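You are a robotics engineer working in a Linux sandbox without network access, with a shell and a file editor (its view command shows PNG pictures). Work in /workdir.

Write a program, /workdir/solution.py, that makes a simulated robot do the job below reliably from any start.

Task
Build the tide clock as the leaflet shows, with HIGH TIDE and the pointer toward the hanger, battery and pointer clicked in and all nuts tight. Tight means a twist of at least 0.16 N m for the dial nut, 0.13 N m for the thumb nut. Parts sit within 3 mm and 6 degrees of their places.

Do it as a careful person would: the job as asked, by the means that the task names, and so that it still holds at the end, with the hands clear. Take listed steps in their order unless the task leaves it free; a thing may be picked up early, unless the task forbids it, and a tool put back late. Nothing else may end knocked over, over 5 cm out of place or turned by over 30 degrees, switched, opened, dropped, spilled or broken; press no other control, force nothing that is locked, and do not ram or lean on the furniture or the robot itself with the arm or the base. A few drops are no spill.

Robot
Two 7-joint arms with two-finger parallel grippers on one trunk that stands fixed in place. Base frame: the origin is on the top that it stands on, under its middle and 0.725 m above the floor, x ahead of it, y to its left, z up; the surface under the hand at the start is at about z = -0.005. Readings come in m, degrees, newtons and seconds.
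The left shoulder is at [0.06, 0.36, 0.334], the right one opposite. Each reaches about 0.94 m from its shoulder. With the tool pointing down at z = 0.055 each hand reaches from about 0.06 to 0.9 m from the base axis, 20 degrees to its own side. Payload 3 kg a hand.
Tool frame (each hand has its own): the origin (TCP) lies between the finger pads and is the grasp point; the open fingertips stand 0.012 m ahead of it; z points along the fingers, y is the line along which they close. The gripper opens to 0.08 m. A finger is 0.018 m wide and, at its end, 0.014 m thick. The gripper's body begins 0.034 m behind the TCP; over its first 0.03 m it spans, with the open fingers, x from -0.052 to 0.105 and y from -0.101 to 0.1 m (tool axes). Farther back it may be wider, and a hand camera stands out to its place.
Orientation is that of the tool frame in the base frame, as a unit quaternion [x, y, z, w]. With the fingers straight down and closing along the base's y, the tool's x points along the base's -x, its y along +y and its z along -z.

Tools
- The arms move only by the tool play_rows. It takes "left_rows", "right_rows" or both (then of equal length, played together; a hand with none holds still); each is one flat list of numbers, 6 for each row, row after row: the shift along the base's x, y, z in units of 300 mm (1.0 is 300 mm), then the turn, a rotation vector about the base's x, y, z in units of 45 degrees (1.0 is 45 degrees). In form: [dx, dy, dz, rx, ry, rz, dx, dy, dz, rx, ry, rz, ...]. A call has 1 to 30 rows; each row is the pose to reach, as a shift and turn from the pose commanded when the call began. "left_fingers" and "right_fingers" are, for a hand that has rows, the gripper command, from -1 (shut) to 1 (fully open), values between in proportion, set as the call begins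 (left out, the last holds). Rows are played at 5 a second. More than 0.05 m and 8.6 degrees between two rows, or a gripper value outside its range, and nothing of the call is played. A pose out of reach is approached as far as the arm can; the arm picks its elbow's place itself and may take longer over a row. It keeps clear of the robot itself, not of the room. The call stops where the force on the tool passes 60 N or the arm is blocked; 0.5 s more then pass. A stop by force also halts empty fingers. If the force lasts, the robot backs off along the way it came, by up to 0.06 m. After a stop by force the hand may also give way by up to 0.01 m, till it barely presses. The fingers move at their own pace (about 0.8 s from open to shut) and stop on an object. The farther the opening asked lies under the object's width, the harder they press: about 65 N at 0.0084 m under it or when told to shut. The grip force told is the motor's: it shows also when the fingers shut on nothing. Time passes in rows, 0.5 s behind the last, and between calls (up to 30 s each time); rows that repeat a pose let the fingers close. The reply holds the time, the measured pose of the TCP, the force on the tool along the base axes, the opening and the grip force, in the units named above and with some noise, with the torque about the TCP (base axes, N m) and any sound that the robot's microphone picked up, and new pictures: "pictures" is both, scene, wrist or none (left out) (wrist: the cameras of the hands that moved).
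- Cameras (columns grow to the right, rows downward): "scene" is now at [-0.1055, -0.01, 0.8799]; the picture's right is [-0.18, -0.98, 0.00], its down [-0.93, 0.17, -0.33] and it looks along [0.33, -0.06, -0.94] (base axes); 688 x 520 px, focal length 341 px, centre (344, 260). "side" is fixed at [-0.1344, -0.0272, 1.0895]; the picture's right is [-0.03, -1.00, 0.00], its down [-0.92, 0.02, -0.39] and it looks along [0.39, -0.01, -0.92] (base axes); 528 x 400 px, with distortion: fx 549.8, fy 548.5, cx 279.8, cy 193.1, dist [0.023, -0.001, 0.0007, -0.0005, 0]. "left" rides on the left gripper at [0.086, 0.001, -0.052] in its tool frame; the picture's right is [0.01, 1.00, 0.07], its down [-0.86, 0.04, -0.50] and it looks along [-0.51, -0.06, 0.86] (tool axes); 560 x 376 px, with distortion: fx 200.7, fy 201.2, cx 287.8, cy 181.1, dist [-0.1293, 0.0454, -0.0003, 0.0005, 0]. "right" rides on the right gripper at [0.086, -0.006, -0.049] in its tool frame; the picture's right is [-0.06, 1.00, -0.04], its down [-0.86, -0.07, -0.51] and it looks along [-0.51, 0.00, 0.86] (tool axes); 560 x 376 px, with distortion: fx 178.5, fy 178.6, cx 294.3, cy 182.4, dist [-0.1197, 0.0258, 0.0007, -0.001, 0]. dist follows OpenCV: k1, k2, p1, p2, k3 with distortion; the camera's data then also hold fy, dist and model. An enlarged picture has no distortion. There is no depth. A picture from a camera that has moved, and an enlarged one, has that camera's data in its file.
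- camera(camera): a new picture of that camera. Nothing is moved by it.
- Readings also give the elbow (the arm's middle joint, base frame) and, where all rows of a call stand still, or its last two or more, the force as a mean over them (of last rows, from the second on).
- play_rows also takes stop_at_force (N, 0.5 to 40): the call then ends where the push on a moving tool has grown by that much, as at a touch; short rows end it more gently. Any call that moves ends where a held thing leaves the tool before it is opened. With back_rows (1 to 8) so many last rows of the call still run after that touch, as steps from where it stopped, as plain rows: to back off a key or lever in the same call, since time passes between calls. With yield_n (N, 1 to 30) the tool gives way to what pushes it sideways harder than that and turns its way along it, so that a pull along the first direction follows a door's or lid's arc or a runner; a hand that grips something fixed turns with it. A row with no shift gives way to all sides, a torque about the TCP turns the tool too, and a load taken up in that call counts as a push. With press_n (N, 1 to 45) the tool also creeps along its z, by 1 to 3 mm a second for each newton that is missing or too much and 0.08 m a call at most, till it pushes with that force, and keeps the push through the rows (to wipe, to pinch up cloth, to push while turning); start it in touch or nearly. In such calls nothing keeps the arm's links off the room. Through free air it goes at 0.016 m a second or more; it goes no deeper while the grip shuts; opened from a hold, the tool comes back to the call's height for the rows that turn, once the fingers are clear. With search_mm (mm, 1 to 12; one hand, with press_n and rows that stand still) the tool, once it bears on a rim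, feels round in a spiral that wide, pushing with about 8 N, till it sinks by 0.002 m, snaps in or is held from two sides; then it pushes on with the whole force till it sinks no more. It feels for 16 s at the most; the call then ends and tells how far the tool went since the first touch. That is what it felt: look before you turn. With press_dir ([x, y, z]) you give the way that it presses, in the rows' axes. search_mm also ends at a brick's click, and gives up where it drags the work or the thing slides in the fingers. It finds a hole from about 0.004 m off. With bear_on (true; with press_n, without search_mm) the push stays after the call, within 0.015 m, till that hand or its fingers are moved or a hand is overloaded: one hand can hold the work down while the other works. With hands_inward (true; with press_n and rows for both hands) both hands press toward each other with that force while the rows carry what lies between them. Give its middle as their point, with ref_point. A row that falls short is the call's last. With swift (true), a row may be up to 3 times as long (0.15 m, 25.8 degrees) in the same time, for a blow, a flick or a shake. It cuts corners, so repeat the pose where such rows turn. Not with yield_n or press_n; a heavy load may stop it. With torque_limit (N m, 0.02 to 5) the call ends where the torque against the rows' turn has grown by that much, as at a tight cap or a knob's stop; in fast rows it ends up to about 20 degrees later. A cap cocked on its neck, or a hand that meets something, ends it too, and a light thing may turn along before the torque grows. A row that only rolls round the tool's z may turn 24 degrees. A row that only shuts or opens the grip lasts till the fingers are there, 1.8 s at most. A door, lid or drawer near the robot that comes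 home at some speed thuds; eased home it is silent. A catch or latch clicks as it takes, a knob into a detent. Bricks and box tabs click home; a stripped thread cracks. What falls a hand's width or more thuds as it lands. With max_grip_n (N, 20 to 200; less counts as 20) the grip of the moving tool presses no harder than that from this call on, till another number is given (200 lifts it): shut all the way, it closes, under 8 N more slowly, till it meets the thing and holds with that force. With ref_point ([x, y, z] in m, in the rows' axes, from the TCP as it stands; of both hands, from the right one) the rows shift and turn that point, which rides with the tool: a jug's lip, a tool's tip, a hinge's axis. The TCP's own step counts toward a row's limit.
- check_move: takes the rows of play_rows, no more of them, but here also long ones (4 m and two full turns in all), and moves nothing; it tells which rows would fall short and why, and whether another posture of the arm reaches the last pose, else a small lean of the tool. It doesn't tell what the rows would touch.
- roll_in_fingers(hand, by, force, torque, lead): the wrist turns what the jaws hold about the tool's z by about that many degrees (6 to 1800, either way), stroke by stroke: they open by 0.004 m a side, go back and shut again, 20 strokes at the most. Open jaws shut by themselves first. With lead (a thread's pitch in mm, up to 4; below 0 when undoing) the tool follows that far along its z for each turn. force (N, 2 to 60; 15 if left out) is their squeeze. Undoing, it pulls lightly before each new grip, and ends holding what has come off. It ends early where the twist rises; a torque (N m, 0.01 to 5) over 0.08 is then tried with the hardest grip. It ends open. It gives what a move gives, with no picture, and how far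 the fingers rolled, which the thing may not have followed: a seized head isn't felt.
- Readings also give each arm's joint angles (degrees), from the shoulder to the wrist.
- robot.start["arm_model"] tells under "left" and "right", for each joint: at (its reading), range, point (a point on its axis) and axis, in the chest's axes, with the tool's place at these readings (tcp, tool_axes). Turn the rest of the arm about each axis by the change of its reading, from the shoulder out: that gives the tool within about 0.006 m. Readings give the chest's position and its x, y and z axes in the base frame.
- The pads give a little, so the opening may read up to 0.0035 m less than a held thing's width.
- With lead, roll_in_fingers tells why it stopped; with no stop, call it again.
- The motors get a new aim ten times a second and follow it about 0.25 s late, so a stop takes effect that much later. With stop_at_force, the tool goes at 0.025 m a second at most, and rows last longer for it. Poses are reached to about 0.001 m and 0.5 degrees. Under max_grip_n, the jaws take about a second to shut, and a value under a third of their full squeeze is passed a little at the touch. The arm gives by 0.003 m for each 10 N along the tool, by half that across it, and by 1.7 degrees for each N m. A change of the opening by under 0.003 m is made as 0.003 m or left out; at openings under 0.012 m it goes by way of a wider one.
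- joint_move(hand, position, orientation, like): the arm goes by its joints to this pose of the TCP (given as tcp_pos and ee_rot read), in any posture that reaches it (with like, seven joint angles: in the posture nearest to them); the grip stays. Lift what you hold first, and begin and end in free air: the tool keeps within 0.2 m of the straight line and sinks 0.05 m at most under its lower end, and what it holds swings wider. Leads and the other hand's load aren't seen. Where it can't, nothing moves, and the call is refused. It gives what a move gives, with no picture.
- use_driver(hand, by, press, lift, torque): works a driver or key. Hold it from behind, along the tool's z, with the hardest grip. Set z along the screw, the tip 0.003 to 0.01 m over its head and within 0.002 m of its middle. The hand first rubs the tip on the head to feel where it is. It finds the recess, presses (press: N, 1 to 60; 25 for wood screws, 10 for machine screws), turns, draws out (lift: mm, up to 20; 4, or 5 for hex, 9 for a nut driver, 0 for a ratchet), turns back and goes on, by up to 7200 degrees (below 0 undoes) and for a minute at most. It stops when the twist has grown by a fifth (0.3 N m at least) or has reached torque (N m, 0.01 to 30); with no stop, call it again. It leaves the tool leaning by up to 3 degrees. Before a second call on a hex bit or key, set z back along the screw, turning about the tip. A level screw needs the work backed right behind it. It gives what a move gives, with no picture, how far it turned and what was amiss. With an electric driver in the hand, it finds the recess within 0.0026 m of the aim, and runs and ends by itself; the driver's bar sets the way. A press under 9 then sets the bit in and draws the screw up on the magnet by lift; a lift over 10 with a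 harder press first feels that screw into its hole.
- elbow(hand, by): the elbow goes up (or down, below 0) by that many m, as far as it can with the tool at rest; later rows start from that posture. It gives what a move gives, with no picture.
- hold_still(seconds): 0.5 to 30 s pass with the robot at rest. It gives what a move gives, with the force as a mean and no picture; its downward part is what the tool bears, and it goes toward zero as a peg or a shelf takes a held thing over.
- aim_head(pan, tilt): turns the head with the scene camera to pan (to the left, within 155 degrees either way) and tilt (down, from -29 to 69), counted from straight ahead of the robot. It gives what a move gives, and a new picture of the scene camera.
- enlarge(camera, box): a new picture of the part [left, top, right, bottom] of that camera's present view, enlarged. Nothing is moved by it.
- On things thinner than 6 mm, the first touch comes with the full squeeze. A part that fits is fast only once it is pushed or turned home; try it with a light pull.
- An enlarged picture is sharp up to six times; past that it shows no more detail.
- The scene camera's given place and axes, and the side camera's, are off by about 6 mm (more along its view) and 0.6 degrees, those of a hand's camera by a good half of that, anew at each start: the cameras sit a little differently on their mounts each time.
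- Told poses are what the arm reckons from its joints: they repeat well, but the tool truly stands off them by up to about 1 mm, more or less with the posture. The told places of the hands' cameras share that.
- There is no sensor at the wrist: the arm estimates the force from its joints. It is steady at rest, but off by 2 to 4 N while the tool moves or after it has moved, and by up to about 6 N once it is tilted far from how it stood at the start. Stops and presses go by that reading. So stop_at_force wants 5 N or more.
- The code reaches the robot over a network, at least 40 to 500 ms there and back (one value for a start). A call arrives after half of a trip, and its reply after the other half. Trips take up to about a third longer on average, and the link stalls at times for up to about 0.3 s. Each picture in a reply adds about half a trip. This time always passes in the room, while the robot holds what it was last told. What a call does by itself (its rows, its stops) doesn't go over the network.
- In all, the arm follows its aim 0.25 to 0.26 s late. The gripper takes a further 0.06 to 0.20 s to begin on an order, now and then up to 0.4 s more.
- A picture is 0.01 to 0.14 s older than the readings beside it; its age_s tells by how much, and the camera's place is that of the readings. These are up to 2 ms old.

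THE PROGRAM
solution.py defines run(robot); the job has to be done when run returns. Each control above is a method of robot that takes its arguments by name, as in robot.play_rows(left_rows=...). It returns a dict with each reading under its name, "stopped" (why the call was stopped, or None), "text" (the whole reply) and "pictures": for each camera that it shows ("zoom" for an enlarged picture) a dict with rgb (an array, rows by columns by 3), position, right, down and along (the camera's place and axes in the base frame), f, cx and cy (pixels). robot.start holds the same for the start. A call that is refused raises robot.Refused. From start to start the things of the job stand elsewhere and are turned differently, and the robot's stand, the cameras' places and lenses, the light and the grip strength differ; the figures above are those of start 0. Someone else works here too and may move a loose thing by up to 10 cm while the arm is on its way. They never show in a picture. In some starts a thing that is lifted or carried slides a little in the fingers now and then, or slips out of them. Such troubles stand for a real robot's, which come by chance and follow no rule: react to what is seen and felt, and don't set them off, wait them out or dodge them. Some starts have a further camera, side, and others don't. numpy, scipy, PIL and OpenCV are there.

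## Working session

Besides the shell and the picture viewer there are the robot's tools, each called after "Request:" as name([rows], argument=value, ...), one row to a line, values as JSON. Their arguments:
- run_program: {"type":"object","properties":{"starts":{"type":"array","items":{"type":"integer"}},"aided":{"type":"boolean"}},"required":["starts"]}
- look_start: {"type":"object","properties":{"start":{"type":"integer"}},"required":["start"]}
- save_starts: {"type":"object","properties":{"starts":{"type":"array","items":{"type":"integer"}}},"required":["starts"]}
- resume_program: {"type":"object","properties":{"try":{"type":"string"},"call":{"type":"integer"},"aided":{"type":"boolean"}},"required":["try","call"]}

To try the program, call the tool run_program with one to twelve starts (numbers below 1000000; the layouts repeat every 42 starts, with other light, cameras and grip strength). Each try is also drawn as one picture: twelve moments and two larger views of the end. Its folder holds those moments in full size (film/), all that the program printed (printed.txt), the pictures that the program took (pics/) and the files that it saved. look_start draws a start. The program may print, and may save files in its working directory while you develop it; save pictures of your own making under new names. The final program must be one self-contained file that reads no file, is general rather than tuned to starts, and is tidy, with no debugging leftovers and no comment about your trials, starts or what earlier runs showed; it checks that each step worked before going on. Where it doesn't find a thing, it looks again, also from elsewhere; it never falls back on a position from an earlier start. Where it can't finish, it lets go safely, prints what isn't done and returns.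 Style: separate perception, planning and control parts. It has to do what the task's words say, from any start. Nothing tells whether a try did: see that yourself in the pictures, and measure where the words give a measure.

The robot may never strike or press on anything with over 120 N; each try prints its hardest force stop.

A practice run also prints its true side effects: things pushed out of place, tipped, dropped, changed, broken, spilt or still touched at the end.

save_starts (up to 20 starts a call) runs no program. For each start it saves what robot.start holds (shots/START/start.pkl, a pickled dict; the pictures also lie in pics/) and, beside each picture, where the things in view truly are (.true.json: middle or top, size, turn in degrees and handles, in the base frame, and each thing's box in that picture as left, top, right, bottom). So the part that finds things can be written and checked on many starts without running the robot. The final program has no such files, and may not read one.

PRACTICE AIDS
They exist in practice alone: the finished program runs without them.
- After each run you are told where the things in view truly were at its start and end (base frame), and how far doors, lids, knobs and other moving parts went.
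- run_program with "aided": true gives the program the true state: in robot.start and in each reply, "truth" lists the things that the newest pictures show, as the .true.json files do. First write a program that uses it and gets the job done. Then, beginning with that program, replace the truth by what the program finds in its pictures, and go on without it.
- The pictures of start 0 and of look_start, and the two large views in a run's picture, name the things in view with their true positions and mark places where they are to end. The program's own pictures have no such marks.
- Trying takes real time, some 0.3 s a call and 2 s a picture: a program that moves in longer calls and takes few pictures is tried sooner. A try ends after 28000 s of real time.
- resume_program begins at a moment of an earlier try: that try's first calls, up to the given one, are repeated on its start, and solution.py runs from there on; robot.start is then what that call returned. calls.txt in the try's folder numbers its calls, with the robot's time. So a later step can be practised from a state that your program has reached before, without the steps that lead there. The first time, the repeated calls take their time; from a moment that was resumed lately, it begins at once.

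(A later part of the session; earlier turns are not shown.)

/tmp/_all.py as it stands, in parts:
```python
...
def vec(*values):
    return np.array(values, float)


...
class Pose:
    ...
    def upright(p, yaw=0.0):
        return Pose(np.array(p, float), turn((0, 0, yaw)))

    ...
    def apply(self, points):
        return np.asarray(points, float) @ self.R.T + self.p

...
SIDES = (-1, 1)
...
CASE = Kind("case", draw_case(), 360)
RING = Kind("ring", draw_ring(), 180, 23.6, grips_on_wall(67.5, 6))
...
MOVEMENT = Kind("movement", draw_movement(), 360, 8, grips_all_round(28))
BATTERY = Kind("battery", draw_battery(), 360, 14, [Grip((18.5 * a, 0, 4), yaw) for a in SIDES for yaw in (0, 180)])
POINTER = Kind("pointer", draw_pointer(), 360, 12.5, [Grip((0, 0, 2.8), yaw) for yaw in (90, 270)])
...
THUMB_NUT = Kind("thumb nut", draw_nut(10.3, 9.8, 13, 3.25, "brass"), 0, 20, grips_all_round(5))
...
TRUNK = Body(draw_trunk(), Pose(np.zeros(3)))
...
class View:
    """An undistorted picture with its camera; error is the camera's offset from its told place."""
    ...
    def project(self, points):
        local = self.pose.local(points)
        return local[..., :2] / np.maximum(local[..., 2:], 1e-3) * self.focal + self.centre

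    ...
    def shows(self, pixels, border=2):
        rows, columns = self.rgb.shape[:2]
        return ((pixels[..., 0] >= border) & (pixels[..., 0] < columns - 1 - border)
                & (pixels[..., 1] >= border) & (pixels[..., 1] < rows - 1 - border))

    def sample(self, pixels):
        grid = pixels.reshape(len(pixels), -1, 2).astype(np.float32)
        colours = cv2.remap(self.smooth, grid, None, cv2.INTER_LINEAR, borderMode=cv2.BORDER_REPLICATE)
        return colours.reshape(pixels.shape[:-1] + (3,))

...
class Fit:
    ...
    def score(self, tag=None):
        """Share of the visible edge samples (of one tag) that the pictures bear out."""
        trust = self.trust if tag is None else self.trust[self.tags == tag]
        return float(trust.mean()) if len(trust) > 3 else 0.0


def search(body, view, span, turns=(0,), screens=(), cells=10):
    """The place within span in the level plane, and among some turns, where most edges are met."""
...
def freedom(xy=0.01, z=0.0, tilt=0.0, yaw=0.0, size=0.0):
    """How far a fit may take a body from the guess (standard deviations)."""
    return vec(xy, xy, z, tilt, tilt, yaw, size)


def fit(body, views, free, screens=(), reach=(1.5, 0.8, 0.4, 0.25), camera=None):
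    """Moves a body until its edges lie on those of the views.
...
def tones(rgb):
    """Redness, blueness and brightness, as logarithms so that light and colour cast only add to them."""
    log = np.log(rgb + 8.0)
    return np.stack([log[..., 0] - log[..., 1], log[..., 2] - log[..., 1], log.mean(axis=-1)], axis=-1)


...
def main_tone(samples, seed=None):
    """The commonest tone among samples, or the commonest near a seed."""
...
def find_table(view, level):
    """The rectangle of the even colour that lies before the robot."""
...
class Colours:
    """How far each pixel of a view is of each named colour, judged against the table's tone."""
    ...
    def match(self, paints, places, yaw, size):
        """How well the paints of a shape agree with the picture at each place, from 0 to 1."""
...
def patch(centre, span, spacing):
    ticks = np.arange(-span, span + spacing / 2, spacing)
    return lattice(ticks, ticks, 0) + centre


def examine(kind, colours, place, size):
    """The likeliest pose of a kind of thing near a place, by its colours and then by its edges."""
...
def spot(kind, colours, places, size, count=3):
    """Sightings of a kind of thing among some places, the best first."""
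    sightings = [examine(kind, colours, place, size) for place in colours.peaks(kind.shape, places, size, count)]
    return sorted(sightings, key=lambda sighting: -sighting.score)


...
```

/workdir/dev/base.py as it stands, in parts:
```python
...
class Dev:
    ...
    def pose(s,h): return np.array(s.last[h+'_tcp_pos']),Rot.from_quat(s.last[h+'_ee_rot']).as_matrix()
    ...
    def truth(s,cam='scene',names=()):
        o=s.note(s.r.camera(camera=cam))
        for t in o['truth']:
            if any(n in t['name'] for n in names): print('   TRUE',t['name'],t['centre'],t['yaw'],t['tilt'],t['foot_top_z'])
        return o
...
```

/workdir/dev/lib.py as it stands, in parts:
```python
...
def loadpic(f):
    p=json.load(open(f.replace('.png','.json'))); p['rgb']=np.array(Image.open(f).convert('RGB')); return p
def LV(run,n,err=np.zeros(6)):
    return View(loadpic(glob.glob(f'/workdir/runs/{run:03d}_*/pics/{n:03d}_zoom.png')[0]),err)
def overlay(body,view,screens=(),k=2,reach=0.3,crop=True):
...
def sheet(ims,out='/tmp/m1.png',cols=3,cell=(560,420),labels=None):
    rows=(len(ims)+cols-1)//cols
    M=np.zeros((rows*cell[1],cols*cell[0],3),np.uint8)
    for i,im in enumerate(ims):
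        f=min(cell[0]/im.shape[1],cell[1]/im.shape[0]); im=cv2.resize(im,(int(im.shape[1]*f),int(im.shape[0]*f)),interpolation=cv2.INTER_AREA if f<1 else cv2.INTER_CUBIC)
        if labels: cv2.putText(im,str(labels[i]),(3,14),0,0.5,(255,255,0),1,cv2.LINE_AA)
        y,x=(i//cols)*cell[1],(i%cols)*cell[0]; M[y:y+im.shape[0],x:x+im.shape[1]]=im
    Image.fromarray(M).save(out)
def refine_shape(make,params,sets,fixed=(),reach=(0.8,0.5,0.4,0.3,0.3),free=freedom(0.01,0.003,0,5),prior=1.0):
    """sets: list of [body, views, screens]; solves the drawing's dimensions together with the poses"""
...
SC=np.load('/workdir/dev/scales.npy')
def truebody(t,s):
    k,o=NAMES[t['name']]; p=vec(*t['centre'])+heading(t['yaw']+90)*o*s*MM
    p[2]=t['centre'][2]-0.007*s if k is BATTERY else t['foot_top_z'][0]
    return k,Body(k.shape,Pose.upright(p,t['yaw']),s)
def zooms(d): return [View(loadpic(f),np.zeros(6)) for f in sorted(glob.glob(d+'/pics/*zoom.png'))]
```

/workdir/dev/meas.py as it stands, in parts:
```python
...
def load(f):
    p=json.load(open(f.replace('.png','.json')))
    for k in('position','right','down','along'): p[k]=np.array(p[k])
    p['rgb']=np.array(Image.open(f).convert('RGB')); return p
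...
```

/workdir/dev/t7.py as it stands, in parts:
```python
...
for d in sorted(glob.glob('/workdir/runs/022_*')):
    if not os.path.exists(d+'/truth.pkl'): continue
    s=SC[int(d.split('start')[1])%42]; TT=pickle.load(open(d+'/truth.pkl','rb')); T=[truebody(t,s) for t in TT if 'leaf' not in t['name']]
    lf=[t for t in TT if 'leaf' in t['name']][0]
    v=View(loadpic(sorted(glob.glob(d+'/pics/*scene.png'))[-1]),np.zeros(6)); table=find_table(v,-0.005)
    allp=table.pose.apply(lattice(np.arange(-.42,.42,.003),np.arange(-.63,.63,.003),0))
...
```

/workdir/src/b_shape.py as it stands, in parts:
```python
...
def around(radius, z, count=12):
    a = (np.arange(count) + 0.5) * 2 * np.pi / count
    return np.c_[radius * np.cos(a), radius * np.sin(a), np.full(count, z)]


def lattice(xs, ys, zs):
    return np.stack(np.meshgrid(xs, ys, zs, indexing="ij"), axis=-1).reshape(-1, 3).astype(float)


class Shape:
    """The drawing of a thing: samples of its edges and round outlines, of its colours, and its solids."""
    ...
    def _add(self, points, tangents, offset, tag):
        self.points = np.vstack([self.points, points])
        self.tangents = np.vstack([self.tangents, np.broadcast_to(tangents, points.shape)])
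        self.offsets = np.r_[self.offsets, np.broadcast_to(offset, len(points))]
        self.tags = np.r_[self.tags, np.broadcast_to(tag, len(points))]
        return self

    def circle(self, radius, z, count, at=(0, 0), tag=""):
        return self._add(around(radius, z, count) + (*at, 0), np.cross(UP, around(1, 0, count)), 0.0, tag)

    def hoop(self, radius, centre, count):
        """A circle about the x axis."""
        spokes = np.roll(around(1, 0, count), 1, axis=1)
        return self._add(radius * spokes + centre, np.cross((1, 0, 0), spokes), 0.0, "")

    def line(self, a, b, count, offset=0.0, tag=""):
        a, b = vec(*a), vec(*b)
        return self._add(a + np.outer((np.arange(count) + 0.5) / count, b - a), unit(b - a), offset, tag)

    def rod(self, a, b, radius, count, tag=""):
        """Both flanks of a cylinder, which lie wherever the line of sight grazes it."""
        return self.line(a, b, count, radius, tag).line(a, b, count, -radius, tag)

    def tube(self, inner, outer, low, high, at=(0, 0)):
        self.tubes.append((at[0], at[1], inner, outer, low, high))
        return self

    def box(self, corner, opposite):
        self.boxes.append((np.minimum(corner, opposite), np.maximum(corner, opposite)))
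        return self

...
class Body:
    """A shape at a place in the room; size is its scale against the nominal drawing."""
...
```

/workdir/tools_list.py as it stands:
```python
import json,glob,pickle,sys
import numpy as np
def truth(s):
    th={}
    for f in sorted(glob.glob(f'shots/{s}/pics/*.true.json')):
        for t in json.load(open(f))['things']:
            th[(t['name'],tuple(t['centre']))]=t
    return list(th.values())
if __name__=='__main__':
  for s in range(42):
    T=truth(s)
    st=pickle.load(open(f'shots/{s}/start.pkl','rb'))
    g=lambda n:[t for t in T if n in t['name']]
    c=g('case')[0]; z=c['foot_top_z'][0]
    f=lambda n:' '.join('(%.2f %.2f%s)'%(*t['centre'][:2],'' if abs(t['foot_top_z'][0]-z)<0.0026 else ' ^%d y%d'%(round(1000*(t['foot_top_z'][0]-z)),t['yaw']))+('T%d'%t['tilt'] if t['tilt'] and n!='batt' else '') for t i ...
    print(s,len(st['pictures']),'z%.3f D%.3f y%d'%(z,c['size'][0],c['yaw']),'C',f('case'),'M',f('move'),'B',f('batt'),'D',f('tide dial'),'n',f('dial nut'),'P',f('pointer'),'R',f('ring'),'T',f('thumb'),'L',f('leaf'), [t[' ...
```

```bash
cd /workdir/dev && cat > t8.py <<'E'
from lib import *
ims=[];lab=[]
for st,i,k in [(0,1,MOVEMENT),(0,4,RING),(0,5,MOVEMENT),(1,0,MOVEMENT),(1,0,BATTERY),(26,0,BATTERY),(26,0,MOVEMENT),(26,2,THUMB_NUT),(26,8,MOVEMENT),(32,5,MOVEMENT),(5,6,POINTER),(32,8,BATTERY)]:
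    d=f'/workdir/runs/022_start{st}'; s=SC[st]; T=[truebody(t,s) for t in pickle.load(open(d+'/truth.pkl','rb')) if 'leaf' not in t['name']]
    v=View(loadpic(sorted(glob.glob(d+'/pics/*scene.png'))[-1]),np.zeros(6)); table=find_table(v,-0.005)
    allp=table.pose.apply(lattice(np.arange(-.42,.42,.003),np.arange(-.63,.63,.003),0))
    v=zooms(d)[i]; P=allp[v.shows(v.project(allp))]; c=Colours(v,main_tone(tones(v.sample(v.project(P[::11])))),[TRUNK])
    b=[b for kk,b in T if kk is k][0]
    x=examine(k,c,b.pose.p,s); S=spot(k,c,patch(b.pose.p,0.03,0.003),s); x=S[0] if S else x
    print(st,i,k.name,len(S),'%.2f'%x.score,[(p[0],round(float(c.match([p],x.body.pose.p[None],x.body.pose.yaw,s)[0]),2)) for p in k.shape.paints])
    ims.append(overlay(x.body,v,[TRUNK],k=5,reach=0.5)); lab.append((st,i))
sheet(ims,cols=4,cell=(420,340),labels=lab)
E
python t8.py
```

```text
0 1 movement 2 0.50 [('dark', 0.62), ('table', 0.72), ('dark', 0.59), ('not dark', 0.85), ('brass', 0.92)]
0 4 ring 1 0.57 [('brass', 1.0), ('table', 0.75), ('table', 0.78), ('not brass', 0.54)]
0 5 movement 1 0.39 [('dark', 0.95), ('table', 0.85), ('dark', 0.59), ('not dark', 0.58), ('brass', 0.11)]
1 0 movement 3 0.71 [('dark', 0.81), ('table', 1.0), ('dark', 0.99), ('not dark', 1.0), ('brass', 0.6)]
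1 0 battery 2 0.68 [('blue', 1.0), ('table', 0.51), ('blue', 0.85), ('not blue', 1.0), ('not table', 1.0)]
26 0 battery 1 0.47 [('blue', 0.51), ('table', 0.34), ('blue', 0.1), ('not blue', 0.59), ('not table', 1.0)]
26 0 movement 1 0.63 [('dark', 0.45), ('table', 1.0), ('dark', 0.54), ('not dark', 1.0), ('brass', 0.99)]
26 2 thumb nut 1 0.30 [('brass', 0.27), ('table', 0.35)]
26 8 movement 2 0.65 [('dark', 0.68), ('table', 1.0), ('dark', 0.42), ('not dark', 1.0), ('brass', 0.99)]
32 5 movement 2 0.63 [('dark', 0.83), ('table', 0.85), ('dark', 0.74), ('not dark', 0.82), ('brass', 0.99)]
5 6 pointer 2 0.43 [('dark', 0.88), ('not dark', 0.72), ('dark', 0.69), ('not dark', 0.75)]
32 8 battery 2 0.72 [('blue', 1.0), ('table', 1.0), ('blue', 1.0), ('not blue', 1.0), ('not table', 1.0)]
```

View /tmp/m1.png

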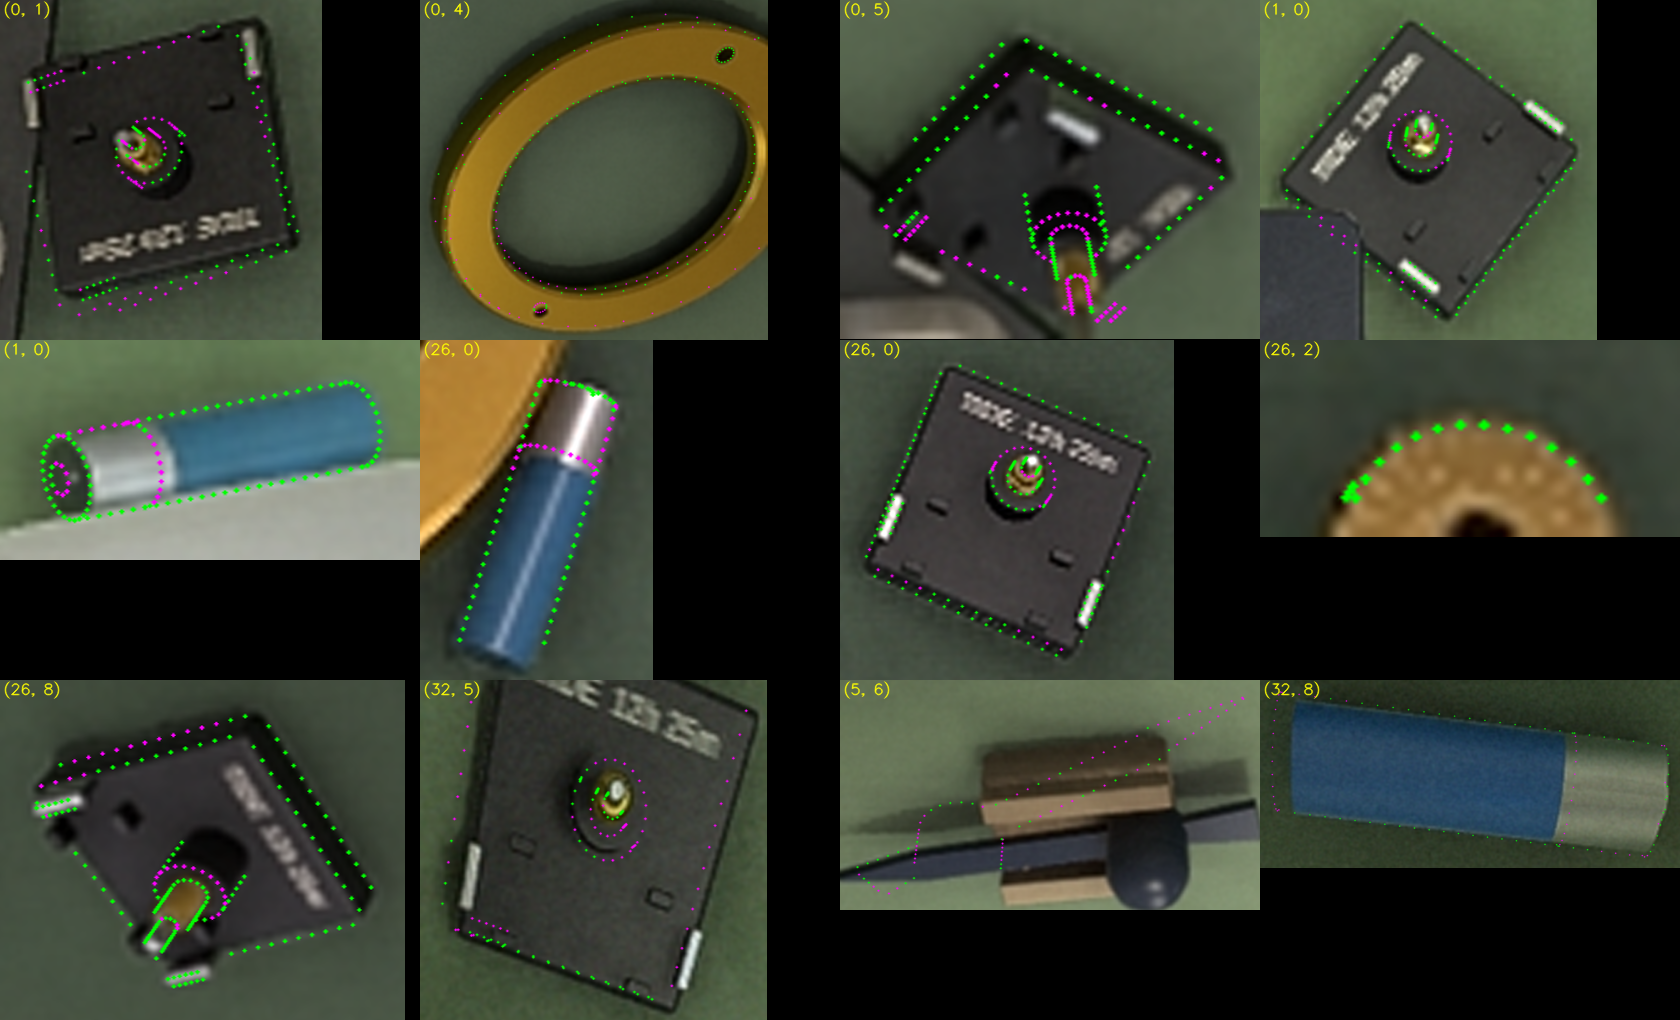

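```bash
cd /workdir && cat dev/t1.py | cut -c1-220 | head -60; ls runs/006_start6/pics/*zoom.png | xargs -n1 basename | tr '\n' ' '
```

```text
from lib import *
def case(R=80,ri=55.8,h=33,ch=2,fl=6,sx=69,sr=2.9,st=66,hw=12,hl=122,ht=6,hy=110,hr=3.6,bi=30,bo=33,bt=11,be=17,by=-4):
    s=Shape().tube(ri,R-ch,0,h).tube(ri,R,0,h-ch).tube(0,R,0,fl)
    s.circle(R,h-ch,72).circle(ri,h,72)
    s.circle(hr,ht,12,(0,hy)).line((-hw+1,hl,ht),(hw-1,hl,ht),6)
    for a in(-1,1):
        s.rod((a*sx,0,h+3),(a*sx,0,st-3),sr,12,'stud').tube(0,sr-0.3,h,st,(a*sx,0)).circle(sr-0.6,st,8,(a*sx,0))
        s.line((a*hw,R+2,ht),(a*hw,hl-1,ht),12)
        for b in(-1,1):
            for e in(bi,bo):
              for z in (fl,bt):
                s.line((a*be,by+b*e,z),(a*(bi-1),by+b*e,z),3,tag='br').line((a*e,by+b*be,z),(a*e,by+b*(bi-1),z),3,tag='br')
            s.box((a*(be-1),by+b*bi,fl),(a*bo,by+b*bo,bt)).box((a*bi,by+b*(be-1),fl),(a*bo,by+b*bo,bt))
    return s
def ring(R=79,h=19,co=1.5,ri=55,ci=2,hx=69,hr=3.1,zo=17,zi=17):
    s=Shape().tube(ri+ci,R-co,0,h).tube(ri,R,0,min(zo,zi))
    s.circle(R,zo,72).circle(R-co,h,36).circle(ri,zi,72).circle(ri+ci,h,36).circle(R,0,36)
    for a in(-1,1): s.circle(hr,h,16,(a*hx,0))
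    return s
def dial(R=63,ri=60,h=12,f=3,hr=4.3):
    s=Shape().tube(ri,R,0,h).tube(hr,R,0,f)
    s.circle(R,h,72).circle(ri,h,72).circle(R,0,36).circle(hr,f,16)
    for a in(-1,1): s.line((a*7,0,f),(a*46,0,f),14)
    return s
def nut(R=9.5,h=13,hr=3,rt=9.2,zt=12.7):
    return Shape().tube(hr,R-0.5,0,h-0.5).circle(rt,zt,36).circle(hr,h,24).rod((0,0,1),(0,0,h-2),R,8).circle(R,0.3,24)
def pointer(R=6.3,zc=9,bw=3.2,zb=3,tip=52,tail=18,sh=36,tw=4,tn=2.8,z0=1):
    s=Shape().tube(0,R-.3,0,zc+1).tube(0,4,0,12.5).rod((0,0,1),(0,0,zc-1),R,8).circle(R,zc,32).box((-bw+.3,-tail+.3,z0),(bw-.3,sh,zb))
    for z in (z0,zb):
      s.line((-3,-tail,z),(3,-tail,z),4)
      for a in(-1,1): s.line((a*bw,8,z),(a*bw,sh,z),12).line((a*bw,sh,z),(0,tip,z),8).line((a*tn,-7,z),(a*tw,-tail,z),6)
    return s
def movement(w=28.7,by=-4,h=9.5,br=8,bh=25,tr=3.8,th=38,pr=1.9,ph=48,cx0=26,cx1=28,cy0=-28,cy1=-16,ch=21,kx0=13,kx1=19,kh=17,ky=-22,k0=7.3,k1=10):
    s=Shape().box((-w+.3,by-w+.3,0),(w-.3,by+w-.3,h)).tube(0,br-.2,0,bh).tube(0,tr-.3,0,th).tube(0,pr-.2,0,ph)
    s.rod((0,0,h+1),(0,0,bh),br,6).circle(br,bh,24).rod((0,0,bh+1),(0,0,th-1),tr,8).circle(tr,bh,16).rod((0,0,th+1),(0,0,ph-1),pr,6).circle(pr-.6,ph,8).circle(tr,th-1,12)
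    for a in(-1,1):
        for z in(0.5,h): s.line((a*w,by-w+2,z),(a*w,by+w-2,z),14).line((-w+2,by+a*w,z),(w-2,by+a*w,z),14)
        s.box((a*cx0,cy0,h),(a*cx1,cy1,ch))
        for x in(cx0,cx1): s.line((a*x,cy0+1,ch),(a*x,cy1-1,ch),6)
        for y in(cy0,cy1):
            s.line((a*(cx0+.5),y,ch),(a*(cx1-.5),y,ch),2)
            for x in(cx0,cx1): s.line((a*x,y,h+1),(a*x,y,ch-1),4)
        for b in(-1,1):
            s.box((a*kx0,ky+b*k0,h),(a*kx1,ky+b*k1,kh))
            for k in(k0,k1):
                s.line((a*(kx0+.5),ky+b*k,kh),(a*(kx1-.5),ky+b*k,kh),3)
                for x in(kx0,kx1): s.line((a*x,ky+b*k,h+1),(a*x,ky+b*k,kh-1),3)
    return s
import inspect
defaults=lambda f:{k:v.default for k,v in inspect.signature(f).parameters.items()}
CAM=vec(.003,.003,.004,.4,.4,.4)
if __name__=='__main__':
    V=[LV(6,n) for n in(4,7,10,12)]
    b=Body(case(),Pose.upright((0.3435,0.1085,-0.008),-89),0.9993)
    F=fit(b,V,freedom(0.01,0.003,0,3),reach=(4,3,2,1.5,1,0.6,0.4),camera=(vec(0,0,-.003,0,0,0),CAM))
    P=defaults(case)
    for it in range(3):
        S=[[F.body,V]]
        P=refine_shape(case,P,S,fixed=('be','h','R','fl'),free=freedom(0.01,0.003,0,3),reach=(0.8,0.5),prior=3)
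        F=fit(S[0][0],V,freedom(0.01,0.003,0,3),reach=(1,0.6,0.4),camera=(F.camera_error,CAM))
004_zoom.png 007_zoom.png 010_zoom.png 012_zoom.png 014_zoom.png 017_zoom.png 019_zoom.png 022_zoom.png 024_zoom.png 027_zoom.png 029_zoom.png 032_zoom.png 034_zoom.png 038_zoom.png 040_zoom.png 043_zoom.png 045_zoom.png 047_zoom.png 050_zoom.png 052_zoom.png 055_zoom.png 
```

```bash
cd /workdir && cat dev/t2.py dev/t3.py | cut -c1-240 | head -70
```

```text
from lib import *
import pickle
ims=[]
for s in (0,1,5,6,23,26):
    st=pickle.load(open(f'../shots/{s}/start.pkl','rb')); v=View(st['pictures']['scene'],np.zeros(6))
    out=[]
    g=np.mgrid[1.2:-1.0:-0.005,1.3:-1.3:-0.005].transpose(1,2,0)
    P=np.dstack([g,np.full(g.shape[:2],-0.725)]); px=v.project(P); fl=(v.sample(px)*v.shows(px)[...,None]).astype(np.uint8)
    P[...,2]=-0.005; px=v.project(P); im=(v.sample(px)*v.shows(px)[...,None]).astype(np.uint8)
    m=(im[...,1].astype(int)-im[...,0]>10)&(g[...,0]>-0.25)
    fl[m]=im[m]
    for k in np.arange(-1,1.1,0.5):
        cv2.line(fl,(int((1.3-k)/.005),0),(int((1.3-k)/.005),999),(255,255,0) if k==0 else (0,0,255),1); cv2.line(fl,(0,int((1.2-k)/.005)),(999,int((1.2-k)/.005)),(255,255,0) if k==0 else (0,0,255),1)
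    ims.append(fl)
sheet(ims,cell=(520,440))
from lib import *
import pickle,sys
sys.path.insert(0,'/workdir'); os.chdir('/workdir')
from tools_list import truth
ims=[];L=[26,19,1,34,23,22]
for s in L:
    st=pickle.load(open(f'shots/{s}/start.pkl','rb')); v=View(st['pictures']['scene'],np.zeros(6))
    im=v.rgb.copy()
    for x in np.arange(0,0.81,0.2):
        for y in np.arange(-0.6,0.61,0.2):
            cv2.circle(im,tuple(v.project(vec(x,y,0)).astype(int)),2,(255,0,0),-1)
    ims.append(im)
sheet(ims,cols=3,cell=(620,468),labels=L)
P=np.array([[*pickle.load(open(f'shots/{s}/start.pkl','rb'))['left_tcp_pos'],*pickle.load(open(f'shots/{s}/start.pkl','rb'))['right_tcp_pos']] for s in range(42)])
print(P.min(0),P.max(0)); print(P[L])
print([int([t for t in truth(s) if 'leaf' in t['name']][0]['yaw']+90) for s in range(42)])
```

```bash
cd /workdir && tail -n +61 dev/t1.py | cut -c1-260; cat > dev/t9.py <<'E'
from lib import *
os.chdir('/workdir'); sys.path.insert(0,'.')
from tools_list import truth
CAM=vec(.003,.003,.004,.4,.4,.4)
V=[LV(6,n) for n in(4,7,10,12)]
F=fit(Body(CASE.shape,Pose.upright((0.3435,0.1085,-0.008),-89),1.0),V,freedom(0.01,0.0003,0,3),reach=(4,3,2,1.5,1,0.6,0.4),camera=(vec(0,0,-.003,0,0,0),CAM))
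E=F.camera_error; print(E,F.score())
T=[truebody(t,1.0) for t in truth(6) if 'leaf' not in t['name']]
W=[LV(6,n,E) for n in(14,17,19,22,24,27,29,32,34,38,40,43,45,47,50,52,55)]
def views(b): return [v for v in W if np.linalg.norm(v.project(b.pose.p)-(280,188))<130]
if __name__=='__main__':
  ims=[]
  def bat(r=7,x0=-25.2,x1=11,x2=24,x3=25.2,rb=2.6):
    shape = Shape().rod((-24, 0, 7), (23, 0, 7), r, 24).hoop(rb, (x3, 0, 7), 10)
    for x in (x0,x1,x2): shape.hoop(r, (x, 0, 7), 28)
    for wide, high in ((6.3, 2.5), (4.8, 4.8), (2.5, 6.3)): shape.box((-24.8, -wide, 7 - high), (23.5, wide, 7 + high))
    return shape
  def poi(R=6.5,zc=6.5,rb=6.5,bw=3,zb=1.7,tip=52,tail=18,sh=35.7,tw=4,tn=2.7,z0=0.1):
    s=Shape().tube(0,6.2,0,7.5).tube(0,5,0,10).box((-2.7,-17.7,0.2),(2.7,36,1.5)).box((-0.3,36,.2),(0.3,50,1.5)).rod((0,0,1),(0,0,6),R,8).circle(R,0.3,24)
    s._add(np.tile(vec(0,0,zc),(32,1)),around(1,0,32),rb,'')
    s.line((-3,-tail,zb),(3,-tail,zb),5)
    for a in SIDES: s.line((a*bw,8,zb),(a*bw,sh,zb),14).line((a*bw,sh,1),(0,tip,1),10).line((a*tn,-7,zb),(a*tw,-tail,zb),6)
    return s
  import inspect
  for k,b in T:
    if k in(BATTERY,POINTER):
        V=views(b); b=fit(search(b,V[0],0.003),V,freedom(.01,.001,0,3)).body; f=bat if k is BATTERY else poi
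        S=[[b,V]]; refine_shape(f,{k:v.default for k,v in inspect.signature(f).parameters.items()},S,free=freedom(.01,.0005,0,3))
        ims+=[overlay(S[0][0],v) for v in V]
  sheet(ims,cols=3,cell=(560,380))
E
cd dev && python t9.py
```

```text
        print(F.body.pose.p,F.body.pose.yaw,F.body.size,F.camera_error,F.score())
    ims=[overlay(F.body,V[2])]; E=F.camera_error; z=F.body.pose.p[2]
    def do(make,ns,xy,yaw,E,P=None,cal=False,fixed=(),show=(-1,)):
        V=[LV(6,n,E) for n in ns]; P=P or defaults(make)
        b=Body(make(**P),Pose.upright((*xy,z),yaw),1.0)
        if not cal: b=search(b,V[0],0.004)
        for it in range(3):
            G=fit(b,V,freedom(0.01,0,0,3),reach=(3,2,1,0.6,0.4)[(0 if cal and not it else 2):],camera=(E,CAM*0.7) if cal else None); E=G.camera_error if cal else E
            S=[[G.body,V]]; P=refine_shape(make,P,S,fixed=fixed,free=freedom(0.01,0,0,3),reach=(0.6,0.4,0.3),prior=1); b=S[0][0]
        print(make.__name__,b.pose.p,b.pose.yaw,E); ims.extend(overlay(b,V[k],k=3) for k in show); return E
    do(ring,(14,17),(.365,-.148),-168,E)
    do(pointer,(19,22,24),(.221,-.019),1,E,show=(0,2))
    do(nut,(27,29),(.181,-.193),0,E,dict(R=8.2,h=8.7,hr=4,rt=7.3,zt=8.7))
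    do(nut,(32,34),(.503,-.013),0,E)
    EL=do(dial,(38,40),(.462,.293),159,np.zeros(6),cal=True,fixed=('R',))
    do(movement,(50,52,55),(.2205,.441),-120,EL,cal=True,show=(0,2),fixed=('ph',))
    sheet(ims,cols=3,cell=(600,440))
[-0.0001 -0.0007 -0.0063  0.0813  0.1853  0.004 ] 0.8684187381572628
{'r': 7.22, 'x0': -25.52, 'x1': 11.13, 'x2': 24.4, 'x3': 25.02, 'rb': 2.39} trust 0.65 rms 0.69
{'R': 6.49, 'zc': 6.16, 'rb': 6.5, 'bw': 3.01, 'zb': 1.07, 'tip': 51.89, 'tail': 18.01, 'sh': 35.7, 'tw': 3.97, 'tn': 2.7, 'z0': 0.1} trust 0.81 rms 0.50
```

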